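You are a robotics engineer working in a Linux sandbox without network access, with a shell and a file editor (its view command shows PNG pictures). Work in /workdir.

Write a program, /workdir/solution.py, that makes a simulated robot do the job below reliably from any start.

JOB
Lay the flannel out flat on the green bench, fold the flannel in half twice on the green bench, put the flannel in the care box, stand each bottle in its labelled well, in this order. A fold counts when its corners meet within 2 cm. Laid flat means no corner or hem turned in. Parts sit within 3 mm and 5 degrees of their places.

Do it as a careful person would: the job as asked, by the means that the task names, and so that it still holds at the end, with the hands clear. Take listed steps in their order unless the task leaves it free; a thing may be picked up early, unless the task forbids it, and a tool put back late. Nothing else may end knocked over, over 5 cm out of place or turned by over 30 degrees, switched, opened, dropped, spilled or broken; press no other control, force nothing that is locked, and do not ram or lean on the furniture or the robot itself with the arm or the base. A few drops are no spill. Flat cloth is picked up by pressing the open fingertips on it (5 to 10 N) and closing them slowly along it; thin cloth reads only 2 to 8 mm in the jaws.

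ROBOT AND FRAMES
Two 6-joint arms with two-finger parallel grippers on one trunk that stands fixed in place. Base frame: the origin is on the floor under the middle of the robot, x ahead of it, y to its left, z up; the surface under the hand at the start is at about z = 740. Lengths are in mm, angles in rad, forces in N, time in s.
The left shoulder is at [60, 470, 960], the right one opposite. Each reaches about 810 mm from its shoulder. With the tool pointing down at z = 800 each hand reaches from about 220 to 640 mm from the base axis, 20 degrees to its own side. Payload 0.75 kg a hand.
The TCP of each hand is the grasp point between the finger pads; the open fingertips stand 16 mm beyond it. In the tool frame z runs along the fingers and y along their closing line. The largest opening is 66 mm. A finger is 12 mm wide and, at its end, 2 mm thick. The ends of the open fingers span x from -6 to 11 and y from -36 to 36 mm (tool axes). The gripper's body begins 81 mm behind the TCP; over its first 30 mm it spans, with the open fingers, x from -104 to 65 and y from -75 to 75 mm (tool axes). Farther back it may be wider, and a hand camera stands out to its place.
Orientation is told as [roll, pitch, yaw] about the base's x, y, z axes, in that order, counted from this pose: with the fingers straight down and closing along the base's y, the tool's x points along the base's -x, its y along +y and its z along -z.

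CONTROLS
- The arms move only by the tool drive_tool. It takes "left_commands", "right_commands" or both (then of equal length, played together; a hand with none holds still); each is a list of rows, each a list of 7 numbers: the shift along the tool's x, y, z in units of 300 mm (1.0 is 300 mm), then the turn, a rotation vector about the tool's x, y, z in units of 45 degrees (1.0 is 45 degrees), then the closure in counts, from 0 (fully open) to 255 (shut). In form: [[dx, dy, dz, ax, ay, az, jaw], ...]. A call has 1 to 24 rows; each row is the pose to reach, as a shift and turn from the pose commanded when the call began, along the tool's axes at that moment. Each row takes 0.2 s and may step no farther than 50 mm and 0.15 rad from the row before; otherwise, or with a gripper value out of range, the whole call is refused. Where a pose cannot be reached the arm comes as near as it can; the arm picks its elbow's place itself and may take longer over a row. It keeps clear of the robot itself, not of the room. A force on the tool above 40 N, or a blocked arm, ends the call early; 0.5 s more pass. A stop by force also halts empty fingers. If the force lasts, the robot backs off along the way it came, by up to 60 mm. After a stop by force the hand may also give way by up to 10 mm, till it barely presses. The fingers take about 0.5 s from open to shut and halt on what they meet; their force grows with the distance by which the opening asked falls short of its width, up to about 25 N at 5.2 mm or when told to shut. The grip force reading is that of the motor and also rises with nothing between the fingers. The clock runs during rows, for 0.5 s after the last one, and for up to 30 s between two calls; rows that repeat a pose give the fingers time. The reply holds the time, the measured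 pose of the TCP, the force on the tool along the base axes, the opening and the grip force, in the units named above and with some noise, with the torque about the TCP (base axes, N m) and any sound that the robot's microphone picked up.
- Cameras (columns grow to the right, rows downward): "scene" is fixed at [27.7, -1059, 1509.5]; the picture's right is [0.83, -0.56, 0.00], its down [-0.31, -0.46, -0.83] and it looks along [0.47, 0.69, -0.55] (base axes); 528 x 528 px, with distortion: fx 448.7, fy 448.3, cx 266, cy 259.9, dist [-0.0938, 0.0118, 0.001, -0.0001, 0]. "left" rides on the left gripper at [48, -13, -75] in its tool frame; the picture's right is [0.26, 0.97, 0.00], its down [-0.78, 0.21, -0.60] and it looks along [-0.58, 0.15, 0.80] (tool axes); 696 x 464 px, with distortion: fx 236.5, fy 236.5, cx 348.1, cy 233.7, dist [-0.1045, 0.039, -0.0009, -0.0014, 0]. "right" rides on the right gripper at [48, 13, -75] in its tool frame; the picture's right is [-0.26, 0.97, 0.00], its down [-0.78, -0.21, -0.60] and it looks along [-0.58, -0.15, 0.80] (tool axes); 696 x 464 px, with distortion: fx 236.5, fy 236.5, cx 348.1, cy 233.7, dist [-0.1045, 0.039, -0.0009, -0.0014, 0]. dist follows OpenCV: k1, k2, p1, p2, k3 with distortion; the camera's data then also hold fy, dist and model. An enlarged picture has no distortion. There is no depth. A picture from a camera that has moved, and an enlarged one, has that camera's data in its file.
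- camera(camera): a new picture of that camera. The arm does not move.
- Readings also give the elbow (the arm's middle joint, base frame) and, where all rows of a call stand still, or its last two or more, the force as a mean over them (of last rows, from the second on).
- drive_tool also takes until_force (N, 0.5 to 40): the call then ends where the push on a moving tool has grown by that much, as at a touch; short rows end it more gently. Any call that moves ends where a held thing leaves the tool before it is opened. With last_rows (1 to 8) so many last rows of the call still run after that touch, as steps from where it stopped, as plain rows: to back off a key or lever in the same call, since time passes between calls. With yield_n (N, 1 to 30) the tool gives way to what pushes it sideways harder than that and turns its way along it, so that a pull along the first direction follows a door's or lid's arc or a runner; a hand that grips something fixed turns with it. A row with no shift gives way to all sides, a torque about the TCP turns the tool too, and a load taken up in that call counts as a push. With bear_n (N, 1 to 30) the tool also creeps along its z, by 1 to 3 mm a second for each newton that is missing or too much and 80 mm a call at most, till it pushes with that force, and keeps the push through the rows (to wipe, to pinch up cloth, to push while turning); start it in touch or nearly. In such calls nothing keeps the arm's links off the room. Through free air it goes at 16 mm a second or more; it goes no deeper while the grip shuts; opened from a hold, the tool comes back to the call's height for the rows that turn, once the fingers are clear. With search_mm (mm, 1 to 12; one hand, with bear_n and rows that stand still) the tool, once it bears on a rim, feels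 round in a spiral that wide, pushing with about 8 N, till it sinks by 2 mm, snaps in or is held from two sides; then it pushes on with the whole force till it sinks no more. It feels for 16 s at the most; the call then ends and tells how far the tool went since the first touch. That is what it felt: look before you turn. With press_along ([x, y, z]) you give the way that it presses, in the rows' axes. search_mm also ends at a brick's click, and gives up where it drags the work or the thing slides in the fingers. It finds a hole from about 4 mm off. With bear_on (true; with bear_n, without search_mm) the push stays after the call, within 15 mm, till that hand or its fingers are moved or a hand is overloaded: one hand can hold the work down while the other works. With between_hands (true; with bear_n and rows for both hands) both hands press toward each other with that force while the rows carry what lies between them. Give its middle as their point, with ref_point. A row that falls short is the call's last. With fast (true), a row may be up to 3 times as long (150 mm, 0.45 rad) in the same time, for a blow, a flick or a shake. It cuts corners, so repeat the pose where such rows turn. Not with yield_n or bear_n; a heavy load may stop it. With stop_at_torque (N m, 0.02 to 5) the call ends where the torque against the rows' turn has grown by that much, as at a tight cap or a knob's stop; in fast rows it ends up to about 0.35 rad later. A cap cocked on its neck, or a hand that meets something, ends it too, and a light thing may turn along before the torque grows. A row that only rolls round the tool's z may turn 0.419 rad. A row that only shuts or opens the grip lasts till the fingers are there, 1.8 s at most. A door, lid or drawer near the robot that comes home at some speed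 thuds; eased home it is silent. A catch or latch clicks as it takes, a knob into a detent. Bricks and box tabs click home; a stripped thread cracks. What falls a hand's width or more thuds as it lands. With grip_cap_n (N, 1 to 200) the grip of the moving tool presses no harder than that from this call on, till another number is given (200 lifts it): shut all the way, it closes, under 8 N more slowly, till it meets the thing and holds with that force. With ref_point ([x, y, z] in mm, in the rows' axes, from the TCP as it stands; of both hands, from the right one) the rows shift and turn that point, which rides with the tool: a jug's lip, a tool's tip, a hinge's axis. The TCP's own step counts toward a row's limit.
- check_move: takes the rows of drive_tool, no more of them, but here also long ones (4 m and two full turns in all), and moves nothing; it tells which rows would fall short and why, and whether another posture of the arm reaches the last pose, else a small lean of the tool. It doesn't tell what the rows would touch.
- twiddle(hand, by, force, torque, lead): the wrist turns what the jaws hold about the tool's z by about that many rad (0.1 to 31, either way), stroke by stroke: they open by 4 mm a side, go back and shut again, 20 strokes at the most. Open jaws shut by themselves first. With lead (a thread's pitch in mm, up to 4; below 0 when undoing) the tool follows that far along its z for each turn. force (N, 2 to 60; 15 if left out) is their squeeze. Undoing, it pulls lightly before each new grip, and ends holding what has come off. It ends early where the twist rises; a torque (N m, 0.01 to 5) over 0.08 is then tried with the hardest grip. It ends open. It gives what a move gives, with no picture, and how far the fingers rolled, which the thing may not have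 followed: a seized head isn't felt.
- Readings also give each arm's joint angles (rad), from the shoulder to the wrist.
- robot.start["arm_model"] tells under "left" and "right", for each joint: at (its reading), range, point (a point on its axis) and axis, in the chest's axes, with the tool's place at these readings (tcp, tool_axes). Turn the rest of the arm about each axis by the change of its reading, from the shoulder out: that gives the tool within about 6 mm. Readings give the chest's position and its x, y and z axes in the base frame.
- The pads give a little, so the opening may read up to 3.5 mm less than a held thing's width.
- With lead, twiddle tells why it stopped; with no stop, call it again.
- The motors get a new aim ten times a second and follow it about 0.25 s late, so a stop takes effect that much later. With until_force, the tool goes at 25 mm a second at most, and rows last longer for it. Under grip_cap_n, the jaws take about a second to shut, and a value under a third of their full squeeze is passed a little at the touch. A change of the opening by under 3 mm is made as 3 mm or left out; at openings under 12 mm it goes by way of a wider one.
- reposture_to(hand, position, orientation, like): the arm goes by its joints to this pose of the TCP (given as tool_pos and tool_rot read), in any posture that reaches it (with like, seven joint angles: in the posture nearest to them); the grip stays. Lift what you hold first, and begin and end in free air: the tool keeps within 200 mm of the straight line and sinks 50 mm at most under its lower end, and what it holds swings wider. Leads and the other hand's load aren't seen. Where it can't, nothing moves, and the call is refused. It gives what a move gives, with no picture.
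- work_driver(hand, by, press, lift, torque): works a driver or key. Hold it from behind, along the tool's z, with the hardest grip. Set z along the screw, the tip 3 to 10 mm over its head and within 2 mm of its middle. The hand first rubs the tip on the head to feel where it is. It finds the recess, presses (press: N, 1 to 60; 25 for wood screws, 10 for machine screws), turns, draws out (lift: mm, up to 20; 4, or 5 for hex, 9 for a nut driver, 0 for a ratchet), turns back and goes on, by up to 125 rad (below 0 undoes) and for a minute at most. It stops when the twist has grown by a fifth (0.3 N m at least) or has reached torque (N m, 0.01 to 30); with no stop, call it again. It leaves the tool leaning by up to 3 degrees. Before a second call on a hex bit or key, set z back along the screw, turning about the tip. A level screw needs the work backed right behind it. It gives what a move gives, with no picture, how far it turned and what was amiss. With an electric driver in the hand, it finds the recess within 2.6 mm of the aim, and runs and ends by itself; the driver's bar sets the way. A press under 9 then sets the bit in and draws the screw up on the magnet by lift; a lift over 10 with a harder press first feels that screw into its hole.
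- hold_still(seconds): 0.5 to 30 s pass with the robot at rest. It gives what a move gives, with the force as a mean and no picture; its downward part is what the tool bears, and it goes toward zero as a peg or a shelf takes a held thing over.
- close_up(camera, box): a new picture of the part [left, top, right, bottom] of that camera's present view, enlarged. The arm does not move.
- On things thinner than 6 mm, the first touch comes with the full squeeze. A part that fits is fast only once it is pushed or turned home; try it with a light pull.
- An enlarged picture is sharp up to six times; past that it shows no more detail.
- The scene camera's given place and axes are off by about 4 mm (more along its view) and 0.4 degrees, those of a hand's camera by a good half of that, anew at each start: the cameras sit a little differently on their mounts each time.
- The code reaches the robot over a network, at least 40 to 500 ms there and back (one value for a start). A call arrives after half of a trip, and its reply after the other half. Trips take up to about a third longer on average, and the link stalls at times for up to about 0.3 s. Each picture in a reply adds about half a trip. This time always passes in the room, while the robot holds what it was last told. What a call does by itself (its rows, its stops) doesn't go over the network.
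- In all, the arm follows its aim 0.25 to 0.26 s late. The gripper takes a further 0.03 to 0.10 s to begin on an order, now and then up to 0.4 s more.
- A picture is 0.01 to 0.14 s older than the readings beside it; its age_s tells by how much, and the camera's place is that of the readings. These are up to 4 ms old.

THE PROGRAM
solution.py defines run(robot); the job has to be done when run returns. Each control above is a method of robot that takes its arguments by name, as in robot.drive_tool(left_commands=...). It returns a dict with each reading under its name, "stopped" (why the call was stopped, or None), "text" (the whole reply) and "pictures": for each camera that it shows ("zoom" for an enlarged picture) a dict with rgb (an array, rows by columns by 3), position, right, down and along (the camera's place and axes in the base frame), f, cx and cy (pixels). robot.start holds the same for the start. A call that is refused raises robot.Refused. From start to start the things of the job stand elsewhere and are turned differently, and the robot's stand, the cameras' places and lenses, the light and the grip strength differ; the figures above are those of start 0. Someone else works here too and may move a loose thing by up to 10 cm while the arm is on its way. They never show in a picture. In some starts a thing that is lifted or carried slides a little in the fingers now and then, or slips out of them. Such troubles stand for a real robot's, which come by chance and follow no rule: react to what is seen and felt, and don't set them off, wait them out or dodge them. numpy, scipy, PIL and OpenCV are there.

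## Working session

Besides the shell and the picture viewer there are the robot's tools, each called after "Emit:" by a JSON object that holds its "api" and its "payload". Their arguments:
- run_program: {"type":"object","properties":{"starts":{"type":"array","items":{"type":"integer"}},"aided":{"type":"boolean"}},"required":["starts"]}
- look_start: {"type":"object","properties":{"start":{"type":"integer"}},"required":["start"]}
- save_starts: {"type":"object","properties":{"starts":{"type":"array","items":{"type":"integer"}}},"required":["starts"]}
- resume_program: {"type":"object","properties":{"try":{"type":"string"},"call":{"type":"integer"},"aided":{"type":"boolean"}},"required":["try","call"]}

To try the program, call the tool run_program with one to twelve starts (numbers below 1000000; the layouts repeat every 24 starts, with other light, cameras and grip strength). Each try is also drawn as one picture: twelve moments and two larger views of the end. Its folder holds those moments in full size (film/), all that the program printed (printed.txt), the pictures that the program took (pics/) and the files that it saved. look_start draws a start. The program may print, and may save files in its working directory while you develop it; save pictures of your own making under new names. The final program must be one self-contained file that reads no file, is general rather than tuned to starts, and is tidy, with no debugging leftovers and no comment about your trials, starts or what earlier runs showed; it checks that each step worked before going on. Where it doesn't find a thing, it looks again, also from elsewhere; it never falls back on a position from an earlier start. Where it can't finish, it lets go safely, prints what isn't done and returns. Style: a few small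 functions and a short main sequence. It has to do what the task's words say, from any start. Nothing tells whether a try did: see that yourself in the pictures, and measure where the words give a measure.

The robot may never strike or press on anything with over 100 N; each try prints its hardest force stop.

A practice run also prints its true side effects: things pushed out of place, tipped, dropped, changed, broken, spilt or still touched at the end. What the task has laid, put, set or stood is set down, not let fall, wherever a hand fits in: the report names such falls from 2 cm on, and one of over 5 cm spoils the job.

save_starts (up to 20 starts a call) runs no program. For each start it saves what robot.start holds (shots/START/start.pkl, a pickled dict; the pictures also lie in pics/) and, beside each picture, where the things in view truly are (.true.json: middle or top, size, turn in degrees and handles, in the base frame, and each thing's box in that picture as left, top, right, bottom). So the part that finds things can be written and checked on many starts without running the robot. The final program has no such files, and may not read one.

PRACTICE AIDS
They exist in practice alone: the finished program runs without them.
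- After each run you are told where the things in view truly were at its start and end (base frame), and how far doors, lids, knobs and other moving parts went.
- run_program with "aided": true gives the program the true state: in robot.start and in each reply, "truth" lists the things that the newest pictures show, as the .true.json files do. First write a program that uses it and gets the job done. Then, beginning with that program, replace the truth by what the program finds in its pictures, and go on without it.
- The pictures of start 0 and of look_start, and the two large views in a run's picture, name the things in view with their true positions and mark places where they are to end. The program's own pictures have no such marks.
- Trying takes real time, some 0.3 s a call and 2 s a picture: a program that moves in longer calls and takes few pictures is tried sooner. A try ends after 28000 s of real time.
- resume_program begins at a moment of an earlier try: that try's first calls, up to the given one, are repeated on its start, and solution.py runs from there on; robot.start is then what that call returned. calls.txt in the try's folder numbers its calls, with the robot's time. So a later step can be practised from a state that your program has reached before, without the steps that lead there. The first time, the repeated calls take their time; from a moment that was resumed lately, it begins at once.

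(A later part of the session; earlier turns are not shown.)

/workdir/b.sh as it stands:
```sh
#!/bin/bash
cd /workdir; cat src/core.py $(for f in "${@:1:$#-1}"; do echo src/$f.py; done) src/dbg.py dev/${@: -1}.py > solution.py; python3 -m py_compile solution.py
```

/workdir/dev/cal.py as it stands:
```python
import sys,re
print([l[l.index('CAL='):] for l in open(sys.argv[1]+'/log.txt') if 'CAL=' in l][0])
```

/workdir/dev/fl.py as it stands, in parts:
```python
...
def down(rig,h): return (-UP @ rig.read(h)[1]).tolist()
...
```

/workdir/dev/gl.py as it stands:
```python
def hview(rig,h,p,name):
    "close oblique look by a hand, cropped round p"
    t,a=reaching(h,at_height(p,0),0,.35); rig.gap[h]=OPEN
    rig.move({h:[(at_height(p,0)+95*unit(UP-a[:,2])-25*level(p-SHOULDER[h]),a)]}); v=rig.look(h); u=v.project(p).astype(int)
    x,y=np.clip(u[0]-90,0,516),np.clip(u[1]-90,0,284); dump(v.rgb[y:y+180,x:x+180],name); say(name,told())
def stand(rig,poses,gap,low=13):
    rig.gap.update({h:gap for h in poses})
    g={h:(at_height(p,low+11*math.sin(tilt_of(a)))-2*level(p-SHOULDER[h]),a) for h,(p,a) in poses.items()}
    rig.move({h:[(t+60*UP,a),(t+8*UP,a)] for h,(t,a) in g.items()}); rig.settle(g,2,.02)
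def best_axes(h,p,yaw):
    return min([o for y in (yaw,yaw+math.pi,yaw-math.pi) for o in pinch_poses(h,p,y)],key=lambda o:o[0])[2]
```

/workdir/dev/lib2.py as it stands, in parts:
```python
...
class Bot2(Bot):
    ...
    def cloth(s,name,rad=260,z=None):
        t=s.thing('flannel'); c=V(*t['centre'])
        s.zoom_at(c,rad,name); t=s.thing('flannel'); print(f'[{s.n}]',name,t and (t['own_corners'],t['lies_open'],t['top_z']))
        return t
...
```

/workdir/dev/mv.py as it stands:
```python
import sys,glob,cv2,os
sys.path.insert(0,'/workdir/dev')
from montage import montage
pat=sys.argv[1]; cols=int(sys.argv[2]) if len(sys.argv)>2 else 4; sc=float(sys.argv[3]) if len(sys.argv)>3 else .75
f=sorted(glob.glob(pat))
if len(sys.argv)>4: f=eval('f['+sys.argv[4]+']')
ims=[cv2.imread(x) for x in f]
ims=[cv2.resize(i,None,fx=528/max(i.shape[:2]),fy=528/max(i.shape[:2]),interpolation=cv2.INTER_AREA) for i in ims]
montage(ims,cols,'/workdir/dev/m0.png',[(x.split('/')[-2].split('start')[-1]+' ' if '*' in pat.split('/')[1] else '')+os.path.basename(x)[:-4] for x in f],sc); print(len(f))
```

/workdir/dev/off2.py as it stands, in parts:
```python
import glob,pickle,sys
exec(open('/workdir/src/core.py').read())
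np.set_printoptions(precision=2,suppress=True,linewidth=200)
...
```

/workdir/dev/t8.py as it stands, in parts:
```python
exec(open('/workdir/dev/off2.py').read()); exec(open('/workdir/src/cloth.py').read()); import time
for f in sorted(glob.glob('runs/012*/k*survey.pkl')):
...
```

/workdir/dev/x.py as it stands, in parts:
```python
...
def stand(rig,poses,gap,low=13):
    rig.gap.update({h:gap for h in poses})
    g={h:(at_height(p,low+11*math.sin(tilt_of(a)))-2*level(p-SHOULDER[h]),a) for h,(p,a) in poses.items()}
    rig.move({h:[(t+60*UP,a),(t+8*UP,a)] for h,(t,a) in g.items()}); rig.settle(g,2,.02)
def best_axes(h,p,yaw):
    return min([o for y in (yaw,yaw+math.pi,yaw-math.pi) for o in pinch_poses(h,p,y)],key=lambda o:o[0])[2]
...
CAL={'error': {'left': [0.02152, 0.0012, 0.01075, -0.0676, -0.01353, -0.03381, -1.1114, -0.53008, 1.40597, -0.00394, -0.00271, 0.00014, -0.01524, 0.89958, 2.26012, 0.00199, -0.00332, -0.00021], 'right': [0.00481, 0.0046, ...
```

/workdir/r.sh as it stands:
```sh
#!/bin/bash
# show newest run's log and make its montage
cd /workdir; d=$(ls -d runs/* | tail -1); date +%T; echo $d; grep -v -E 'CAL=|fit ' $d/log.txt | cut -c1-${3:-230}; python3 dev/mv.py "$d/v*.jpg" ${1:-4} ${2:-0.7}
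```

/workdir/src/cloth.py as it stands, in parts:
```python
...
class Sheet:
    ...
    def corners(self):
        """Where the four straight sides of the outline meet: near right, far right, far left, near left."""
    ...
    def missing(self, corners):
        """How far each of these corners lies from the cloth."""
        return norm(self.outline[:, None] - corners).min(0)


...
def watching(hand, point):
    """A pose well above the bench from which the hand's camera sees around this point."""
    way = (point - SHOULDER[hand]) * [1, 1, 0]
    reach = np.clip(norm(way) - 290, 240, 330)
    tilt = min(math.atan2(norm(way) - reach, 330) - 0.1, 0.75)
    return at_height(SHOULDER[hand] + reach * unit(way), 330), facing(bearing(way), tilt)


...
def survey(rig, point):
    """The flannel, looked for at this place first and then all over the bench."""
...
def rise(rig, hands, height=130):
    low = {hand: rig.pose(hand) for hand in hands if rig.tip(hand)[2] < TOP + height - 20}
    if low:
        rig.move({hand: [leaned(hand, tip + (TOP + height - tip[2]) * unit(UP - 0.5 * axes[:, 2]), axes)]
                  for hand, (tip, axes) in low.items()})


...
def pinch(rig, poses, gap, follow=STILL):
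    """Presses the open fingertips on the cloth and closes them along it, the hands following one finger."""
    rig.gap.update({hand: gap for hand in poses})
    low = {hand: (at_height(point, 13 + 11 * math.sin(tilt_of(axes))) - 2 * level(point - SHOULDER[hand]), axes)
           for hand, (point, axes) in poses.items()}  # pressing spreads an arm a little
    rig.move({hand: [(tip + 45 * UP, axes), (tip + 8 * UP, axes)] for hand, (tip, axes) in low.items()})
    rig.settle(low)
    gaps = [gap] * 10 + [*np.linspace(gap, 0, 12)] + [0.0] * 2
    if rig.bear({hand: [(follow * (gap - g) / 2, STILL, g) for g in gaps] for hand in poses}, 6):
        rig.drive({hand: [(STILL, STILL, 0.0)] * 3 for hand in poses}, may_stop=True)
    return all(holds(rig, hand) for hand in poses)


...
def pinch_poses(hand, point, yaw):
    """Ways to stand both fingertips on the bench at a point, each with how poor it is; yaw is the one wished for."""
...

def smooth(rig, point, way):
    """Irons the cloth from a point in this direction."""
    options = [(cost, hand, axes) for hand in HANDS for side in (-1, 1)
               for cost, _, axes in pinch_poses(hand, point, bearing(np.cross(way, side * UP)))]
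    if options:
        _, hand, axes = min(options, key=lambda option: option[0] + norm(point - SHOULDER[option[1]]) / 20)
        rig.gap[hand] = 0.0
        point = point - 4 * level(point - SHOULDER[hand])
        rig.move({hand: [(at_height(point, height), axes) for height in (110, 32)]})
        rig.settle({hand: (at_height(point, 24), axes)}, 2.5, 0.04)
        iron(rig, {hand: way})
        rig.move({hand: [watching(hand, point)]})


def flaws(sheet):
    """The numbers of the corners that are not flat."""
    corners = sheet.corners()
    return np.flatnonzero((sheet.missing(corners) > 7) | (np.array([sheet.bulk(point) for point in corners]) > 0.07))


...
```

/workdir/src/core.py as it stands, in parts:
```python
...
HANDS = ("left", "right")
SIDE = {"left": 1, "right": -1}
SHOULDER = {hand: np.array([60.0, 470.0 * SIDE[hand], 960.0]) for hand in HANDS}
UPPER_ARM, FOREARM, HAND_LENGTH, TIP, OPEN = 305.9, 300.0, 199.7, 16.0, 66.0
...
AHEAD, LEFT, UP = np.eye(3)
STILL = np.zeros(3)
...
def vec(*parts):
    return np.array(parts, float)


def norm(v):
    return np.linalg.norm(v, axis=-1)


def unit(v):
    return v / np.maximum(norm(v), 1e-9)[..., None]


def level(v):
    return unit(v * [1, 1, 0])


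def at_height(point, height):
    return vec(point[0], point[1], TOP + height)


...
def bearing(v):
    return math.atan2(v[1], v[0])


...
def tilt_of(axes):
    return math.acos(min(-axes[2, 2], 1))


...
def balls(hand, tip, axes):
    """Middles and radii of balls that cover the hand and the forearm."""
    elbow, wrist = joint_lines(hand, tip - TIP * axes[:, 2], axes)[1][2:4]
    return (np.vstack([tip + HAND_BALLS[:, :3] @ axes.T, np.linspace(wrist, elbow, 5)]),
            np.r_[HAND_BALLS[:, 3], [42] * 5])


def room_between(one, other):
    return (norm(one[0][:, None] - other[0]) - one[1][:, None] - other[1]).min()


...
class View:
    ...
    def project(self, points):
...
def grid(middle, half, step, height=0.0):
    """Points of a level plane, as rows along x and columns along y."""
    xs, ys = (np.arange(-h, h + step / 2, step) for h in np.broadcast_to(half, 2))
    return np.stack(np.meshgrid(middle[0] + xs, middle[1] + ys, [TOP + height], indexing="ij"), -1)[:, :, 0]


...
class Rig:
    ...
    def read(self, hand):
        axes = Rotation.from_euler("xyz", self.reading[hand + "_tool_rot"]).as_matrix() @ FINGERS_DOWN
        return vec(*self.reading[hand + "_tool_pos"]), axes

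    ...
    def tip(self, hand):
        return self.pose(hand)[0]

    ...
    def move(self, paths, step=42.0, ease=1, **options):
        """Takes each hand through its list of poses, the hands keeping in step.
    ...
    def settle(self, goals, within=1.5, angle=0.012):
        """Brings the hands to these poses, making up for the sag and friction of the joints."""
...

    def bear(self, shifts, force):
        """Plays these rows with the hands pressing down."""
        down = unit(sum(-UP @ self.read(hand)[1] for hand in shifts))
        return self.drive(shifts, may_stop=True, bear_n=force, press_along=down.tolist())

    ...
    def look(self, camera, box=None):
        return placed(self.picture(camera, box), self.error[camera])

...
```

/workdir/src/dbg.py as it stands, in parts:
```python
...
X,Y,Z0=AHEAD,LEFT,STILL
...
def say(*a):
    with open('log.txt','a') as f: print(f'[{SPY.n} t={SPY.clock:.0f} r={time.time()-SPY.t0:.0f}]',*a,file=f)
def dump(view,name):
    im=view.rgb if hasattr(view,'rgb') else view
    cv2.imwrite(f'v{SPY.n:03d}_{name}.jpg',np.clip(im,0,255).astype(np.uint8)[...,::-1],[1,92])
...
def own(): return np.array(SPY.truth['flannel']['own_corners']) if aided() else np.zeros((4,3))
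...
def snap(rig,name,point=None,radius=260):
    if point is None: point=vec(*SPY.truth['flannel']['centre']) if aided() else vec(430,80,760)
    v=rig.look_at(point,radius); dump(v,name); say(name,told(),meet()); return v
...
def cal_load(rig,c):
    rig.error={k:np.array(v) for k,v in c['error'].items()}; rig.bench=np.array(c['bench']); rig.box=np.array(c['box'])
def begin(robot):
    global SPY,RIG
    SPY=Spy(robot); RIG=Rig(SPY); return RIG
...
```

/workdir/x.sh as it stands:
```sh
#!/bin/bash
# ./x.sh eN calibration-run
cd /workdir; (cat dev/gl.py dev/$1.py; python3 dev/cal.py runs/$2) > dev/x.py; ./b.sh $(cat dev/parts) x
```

View /workdir/dev/m0.png

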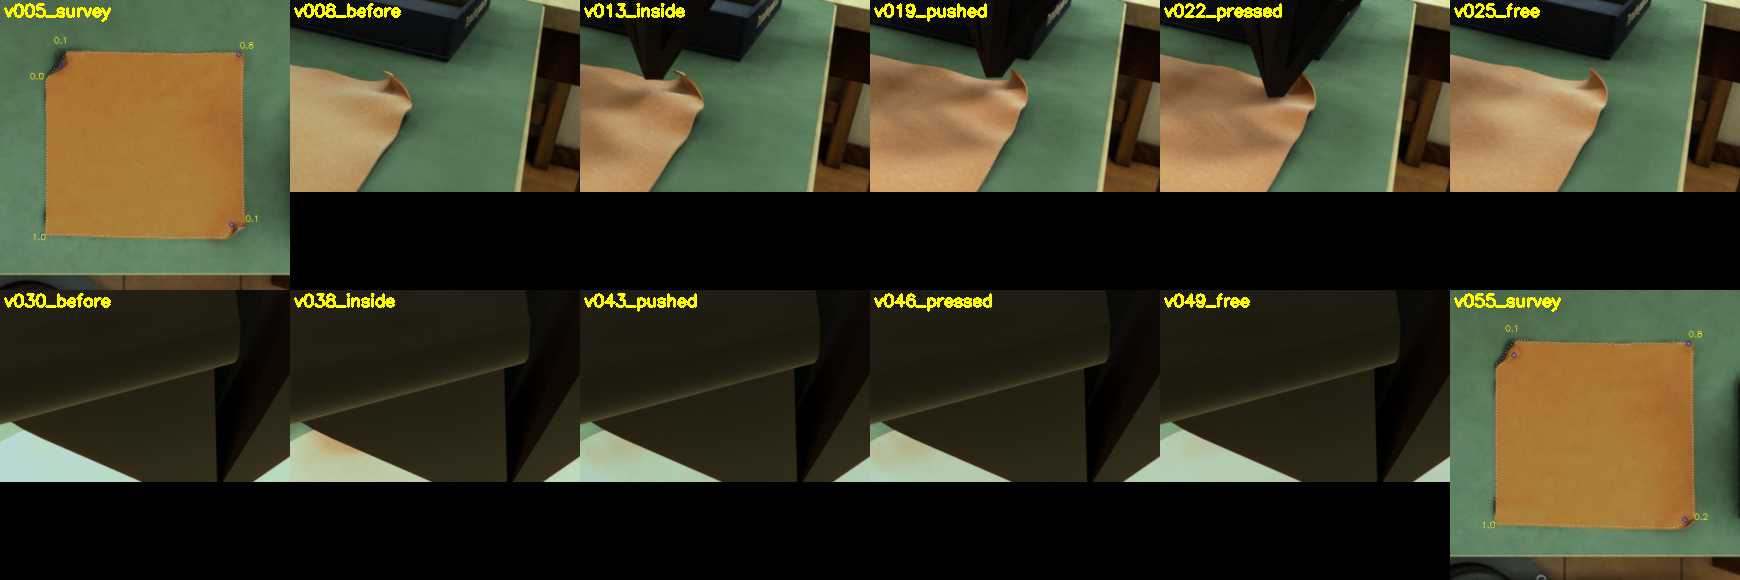

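```bash
cd /workdir && python3 - <<'E'
p='src/core.py'; s=open(p).read()
s=s.replace('''    def bear(self, shifts, force):''','''    def bear(self, shifts, force, **options):''').replace("bear_n=force, press_along=down.tolist())","bear_n=force, press_along=down.tolist(), **options)")
open(p,'w').write(s)
E
cat > dev/g5.py <<'E'
def lv(rig,h,p,name):
    "zoomed look by a hand"
    v=rig.look(h); u=np.clip(v.project(p).astype(int),[49,41],[646,422]); v=rig.look(h,[u[0]-48,u[1]-40,u[0]+48,u[1]+40]); dump(v.rgb[::-1,::-1],name); c=own(); say(name,c[norm(c-p).argmin()],'tip',rig.tip('right' if h=='left' else 'left'))
def run(robot):
    rig=begin(robot); cal_load(rig,CAL); s=survey(rig,vec(470,0,740)); c=s.corners(); miss=s.missing(c)
    for n,h,o,a,yaw in ((0,'right','left',vec(440,10,740),-1.5),(2,'left','right',vec(510,-30,740),.7)):
        k=c[n]; out=unit(k-s.middle); B=best_axes(o,a,yaw); stand(rig,{o:(a,B)},66); rig.bear({o:[(Z0,Z0,66)]*8},5,bear_on=True); lv(rig,o,k,'before')
        p=k-(miss[n]+26)*out; A=best_axes(h,p,bearing(out)); say('yaw',bearing(-A[:,0]),tilt_of(A),'room',room_between(balls(h,p,A),balls(o,a,B))); rig.gap[h]=0
        rig.move({h:[(at_height(p,90),A),(at_height(p,25),A)]}); rig.settle({h:(at_height(p,16),A)},2.5,.04)
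        rig.bear({h:[(Z0,Z0,0)]*8+[(out*d,Z0,0) for d in np.linspace(3,30,10)]},2); lv(rig,o,k,'half')
        rig.bear({h:[(out*d,Z0,0) for d in np.linspace(3,40,12)]},2); lv(rig,o,k,'end')
        rise(rig,[h],80); lv(rig,o,k,'free'); rise(rig,HANDS); rig.move({x:[watching(x,s.middle)] for x in HANDS}); snap(rig,'s',k,60)
    survey(rig,vec(470,0,740))
E
./x.sh g5 047_start10
```

```text
(no output)
```

Emit:
{"api": "resume_program", "payload": {"try": "047_start10", "call": 225, "aided": true}}

```text
start 10: the program crashed; ended at 398 s after 12 calls; force stops 1, the hardest at 49 N; side effects: ck flannel is still touched; picture: runs/052_start10/film.png
truly, at the start (base frame, mm): flannel middle [456.0, 218.0, 766.0], its own corners [[498.0, 197.0, 741.0], [421.0, 123.0, 741.0], [430.0, 179.0, 741.0], [494.0, 366.0, 756.0]], 24% lying open; green bench top [598.0, -80.0, 740.0], turned -90.0 degrees; care box top [468.0, -344.0, 744.0], turned -90.0 degrees; polish bottle middle [757.0, -342.0, 791.0], turned -23.0 degrees; oil bottle middle [651.0, -315.0, 785.0], turned 169.0 degrees; saddle middle [508.0, -880.0, 747.0], turned -95.0 degrees; height wheel middle [463.0, -945.0, 744.0], turned -90.0 degrees; saddle middle [558.0, -880.0, 747.0], turned -91.0 degrees
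truly, at the end (base frame, mm): flannel middle [509.0, 10.0, 742.0], its own corners [[364.0, 163.0, 741.0], [632.0, 140.0, 771.0], [650.0, -146.0, 747.0], [383.0, -127.0, 755.0]], 96% lying open; green bench top [598.0, -80.0, 740.0], turned -90.0 degrees; care box top [467.0, -344.0, 744.0], turned -90.0 degrees; polish bottle middle [757.0, -342.0, 791.0], turned -23.0 degrees; oil bottle middle [651.0, -315.0, 785.0], turned 169.0 degrees; care box middle [468.0, -370.0, 756.0], turned -90.0 degrees
Traceback (most recent call last):
  File "solution.py", line 1007, in run
    rig.move({h:[(at_height(p,90),A),(at_height(p,25),A)]}); rig.settle({h:(at_height(p,16),A)},2.5,.04)
                                                             ~~~~~~~~~~^^^^^^^^^^^^^^^^^^^^^^^^^^^^^^^^^
  File "solution.py", line 303, in settle
    self.move(off)
    ~~~~~~~~~^^^^^
  File "solution.py", line 292, in move
    if self.drive(shifts, **options):
       ~~~~~~~~~~^^^^^^^^^^^^^^^^^^^
  File "solution.py", line 266, in drive
    raise Trouble(self.reading["stopped"])
<run_path>.Trouble: stopped in row 2 (right hand): the force on the tool passed its limit at 49 N (the readings are from after the stop) (hand on the other arm); the commanded pose is now the measured one
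```

```bash
cd /workdir && ./r.sh 6 0.55
```

```text
16:12:52
runs/052_start10
[5 t=386 r=3] survey area 90259 sides [292. 309. 290. 312.] miss [21.  1. 27.  2.] bulk [0.04, 0.02, 0.26, 0.0] [[362, 167, 741], [631, 139, 771], [649, -145, 747], [379, -133, 755]] open 0.98 top 771.0
[10 t=394 r=9] before [ 379. -133.  755.] tip [ 273.  -225.3 1067.3]
[10 t=394 r=9] yaw 0.8125437573475204 0.0 room -49.327670933838746
[12 t=398 r=14] STOP stopped in row 2 (right hand): the force on the tool passed its limit at 49 N (the readings are from after the stop) (hand on the 
[12 t=398 r=14] TROUBLE stopped in row 2 (right hand): the force on the tool passed its limit at 49 N (the readings are from after the stop) (hand on the other arm); the commanded pose is now the measured one
2
```

View /workdir/dev/m0.png

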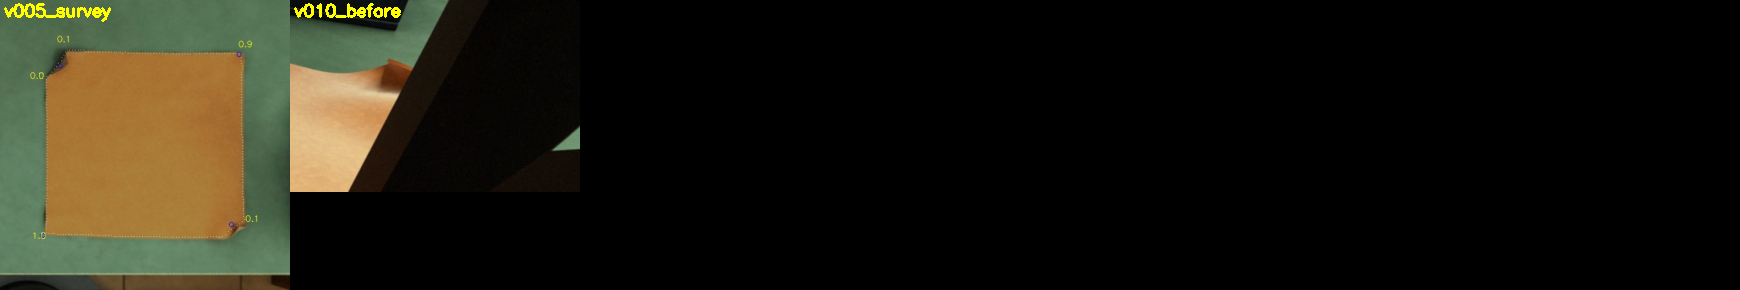

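```bash
cd /workdir && python3 - <<'E'
p='src/core.py'; s=open(p).read()
s=s.replace('''SHOULDER = {''','''OTHER = {"left": "right", "right": "left"}
SHOULDER = {''')
open(p,'w').write(s)
p='src/cloth.py'; s=open(p).read()
a=s.index('def smooth('); b=s.index('def flaws(')
s=s[:a]+'''def stand(rig, poses, gap, height=13):
    """Brings the fingertips to just above these points of the bench."""
    rig.gap.update({hand: gap for hand in poses})
    low = {hand: (at_height(point, height + 11 * math.sin(tilt_of(axes))) - 2 * level(point - SHOULDER[hand]), axes)
           for hand, (point, axes) in poses.items()}  # pressing spreads an arm a little
    rig.move({hand: [(tip + 60 * UP, axes), (tip + 8 * UP, axes)] for hand, (tip, axes) in low.items()})
    rig.settle(low, 2.0, 0.015)


def pin(rig, hand, point, axes):
    """Holds the cloth down with the open fingertips while the other hand works."""
    stand(rig, {hand: (point, axes)}, OPEN)
    rig.bear({hand: [(STILL, STILL, OPEN)] * 8}, 5, bear_on=True)


def plan_wipe(sheet, corner, depth):
    """The hand that wipes toward a corner, its pose at the start, and the pose of the hand that pins the cloth."""
    hand = "left" if corner[1] > sheet.middle[1] else "right"
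    best, diagonal = (np.inf, None), unit(corner - sheet.middle)
    for anchor in grid(sheet.middle, 90, 30).reshape(-1, 3):
        way = level(corner - anchor)
        start = corner - depth * level(way + diagonal)
        for a in pinch_poses(hand, start, bearing(start - SHOULDER[hand])):
            for b in pinch_poses(OTHER[hand], anchor, bearing(anchor - SHOULDER[OTHER[hand]])):
                cost = (a[0] + b[0]) / 3 + 100 * norm(way - diagonal) + norm(corner - anchor) / 10
                if cost < best[0] and room_between(a[1], b[1]) > 25:
                    best = cost, (hand, (start, a[2]), (anchor, b[2]))
    return best[1]


'''+s[b:]
s=s.replace('''    rig.gap.update({hand: gap for hand in poses})
    low = {hand: (at_height(point, 13 + 11 * math.sin(tilt_of(axes))) - 2 * level(point - SHOULDER[hand]), axes)
           for hand, (point, axes) in poses.items()}  # pressing spreads an arm a little
    rig.move({hand: [(tip + 45 * UP, axes), (tip + 8 * UP, axes)] for hand, (tip, axes) in low.items()})
    rig.settle(low)
''','''    stand(rig, poses, gap)
''')
open(p,'w').write(s)
p='dev/gl.py'; s=open(p).read()
a=s.index('def stand('); b=s.index('def best_axes(')
open(p,'w').write(s[:a]+s[b:])
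E
cat > dev/g5.py <<'E'
def lv(rig,h,p,name):
    "zoomed look by a hand"
    v=rig.look(h); u=np.clip(v.project(p).astype(int),[49,41],[646,422]); v=rig.look(h,[u[0]-48,u[1]-40,u[0]+48,u[1]+40]); dump(v.rgb[::-1,::-1],name); c=own(); say(name,c[norm(c-p).argmin()],'tip',rig.tip('right' if h=='left' else 'left'))
def run(robot):
    rig=begin(robot); cal_load(rig,CAL); s=survey(rig,vec(470,0,740)); c=s.corners(); miss=s.missing(c)
    for n in (0,2):
        k=c[n]; t=time.time(); h,(p,A),(a,B)=plan_wipe(s,k,miss[n]+26); o=OTHER[h]; out=level(k-p); say('plan',h,p,a,time.time()-t)
        pin(rig,o,a,B); lv(rig,o,k,'before'); stand(rig,{h:(p,A)},0)
        rig.bear({h:[(Z0,Z0,0)]*8+[(out*d,Z0,0) for d in np.linspace(3,30,10)]},2); lv(rig,o,k,'half')
        rig.bear({h:[(out*d,Z0,0) for d in np.linspace(3,40,12)]},2); lv(rig,o,k,'end')
        rise(rig,[h],80); lv(rig,o,k,'free'); rise(rig,HANDS); rig.move({x:[watching(x,s.middle)] for x in HANDS}); snap(rig,'s',k,60)
    survey(rig,vec(470,0,740))
E
./x.sh g5 047_start10
```

```text
(no output)
```

Emit:
{"api": "resume_program", "payload": {"try": "047_start10", "call": 225, "aided": true}}

```text
start 10: the program ran to its end; ended at 455 s after 56 calls; force stops 0; side effects: none; picture: runs/053_start10/film.png
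truly, at the start (base frame, mm): flannel middle [456.0, 218.0, 766.0], its own corners [[498.0, 197.0, 741.0], [421.0, 123.0, 741.0], [430.0, 179.0, 741.0], [494.0, 366.0, 756.0]], 24% lying open; green bench top [598.0, -80.0, 740.0], turned -90.0 degrees; care box top [468.0, -344.0, 744.0], turned -90.0 degrees; polish bottle middle [757.0, -342.0, 791.0], turned -23.0 degrees; oil bottle middle [651.0, -315.0, 785.0], turned 169.0 degrees; saddle middle [508.0, -880.0, 747.0], turned -95.0 degrees; height wheel middle [463.0, -945.0, 744.0], turned -90.0 degrees; saddle middle [558.0, -880.0, 747.0], turned -91.0 degrees
truly, at the end (base frame, mm): flannel middle [506.0, 7.0, 742.0], its own corners [[377.0, 164.0, 741.0], [653.0, 152.0, 760.0], [644.0, -140.0, 746.0], [359.0, -142.0, 756.0]], 92% lying open; green bench top [598.0, -80.0, 740.0], turned -90.0 degrees; care box top [467.0, -344.0, 744.0], turned -90.0 degrees; polish bottle middle [757.0, -342.0, 791.0], turned -23.0 degrees; oil bottle middle [651.0, -315.0, 785.0], turned 169.0 degrees; care box middle [468.0, -370.0, 756.0], turned -90.0 degrees
```

```bash
cd /workdir && ./r.sh 6 0.55
```

```text
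16:15:29
runs/053_start10
[5 t=386 r=3] survey area 90259 sides [292. 309. 290. 312.] miss [21.  1. 27.  2.] bulk [0.04, 0.02, 0.26, 0.0] [[362, 167, 741], [631, 139, 771], [649, -145, 747], [379, -133, 755]] open 0.98 top 771.0
[5 t=386 r=9] plan right [ 389.2 -118.   740. ] [505.1   4.3 740. ] 5.788965702056885
[10 t=400 r=17] before [ 379. -132.  755.] tip [ 273.4 -224.8 1068.2]
[14 t=409 r=32] WRIST right [0.82, 0.515, 0.0, 2.068, -0.065, 0.061, 0.063] [370.2, -138.0, 762.0]
[16 t=409 r=34] half [ 366. -147.  749.] tip [ 374.5 -134.4  747.6]
[17 t=413 r=39] WRIST right [0.82, 0.45, 0.0, 2.222, -0.045, -0.038, 0.037] [344.2, -164.4, 762.4]
[19 t=413 r=41] end [ 340. -173.  749.] tip [ 348.3 -160.4  748. ]
[22 t=414 r=47] free [ 346. -146.  756.] tip [ 333.9 -177.8  804.3]
[25 t=419 r=54] s [[348, 140, 741], [619, 125, 771], [624, -161, 746], [347, -145, 756]] open 0.91 top 771.0 [273, 278, 285, 287, 384, 408]
[25 t=419 r=55] plan left [616.8 122.3 740. ] [505.1   4.3 740. ] 0.8651587963104248
[34 t=430 r=63] before [620. 127. 771.] tip [ 284.9  233.2 1079.7]
[43 t=442 r=80] half [641. 143. 772.] tip [631.4 132.9 747. ]
[46 t=446 r=87] end [674. 169. 742.] tip [656.4 156.9 747.1]
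[49 t=448 r=90] free [654. 154. 760.] tip [650.8 180.8 796. ]
[52 t=452 r=94] s [[377, 164, 741], [653, 152, 760], [644, -140, 746], [359, -142, 756]] open 0.92 top 760.0 [277, 285, 292, 307, 405, 416]
[56 t=454 r=97] survey area 83396 sides [283. 289. 272. 303.] miss [10.  2.  2.  2.] bulk [0.03, 0.01, 0.12, 0.0] [[377, 164, 741], [653, 152, 760], [644, -140, 746], [359, -142, 756]] open 0.92 top 760.0
12
```

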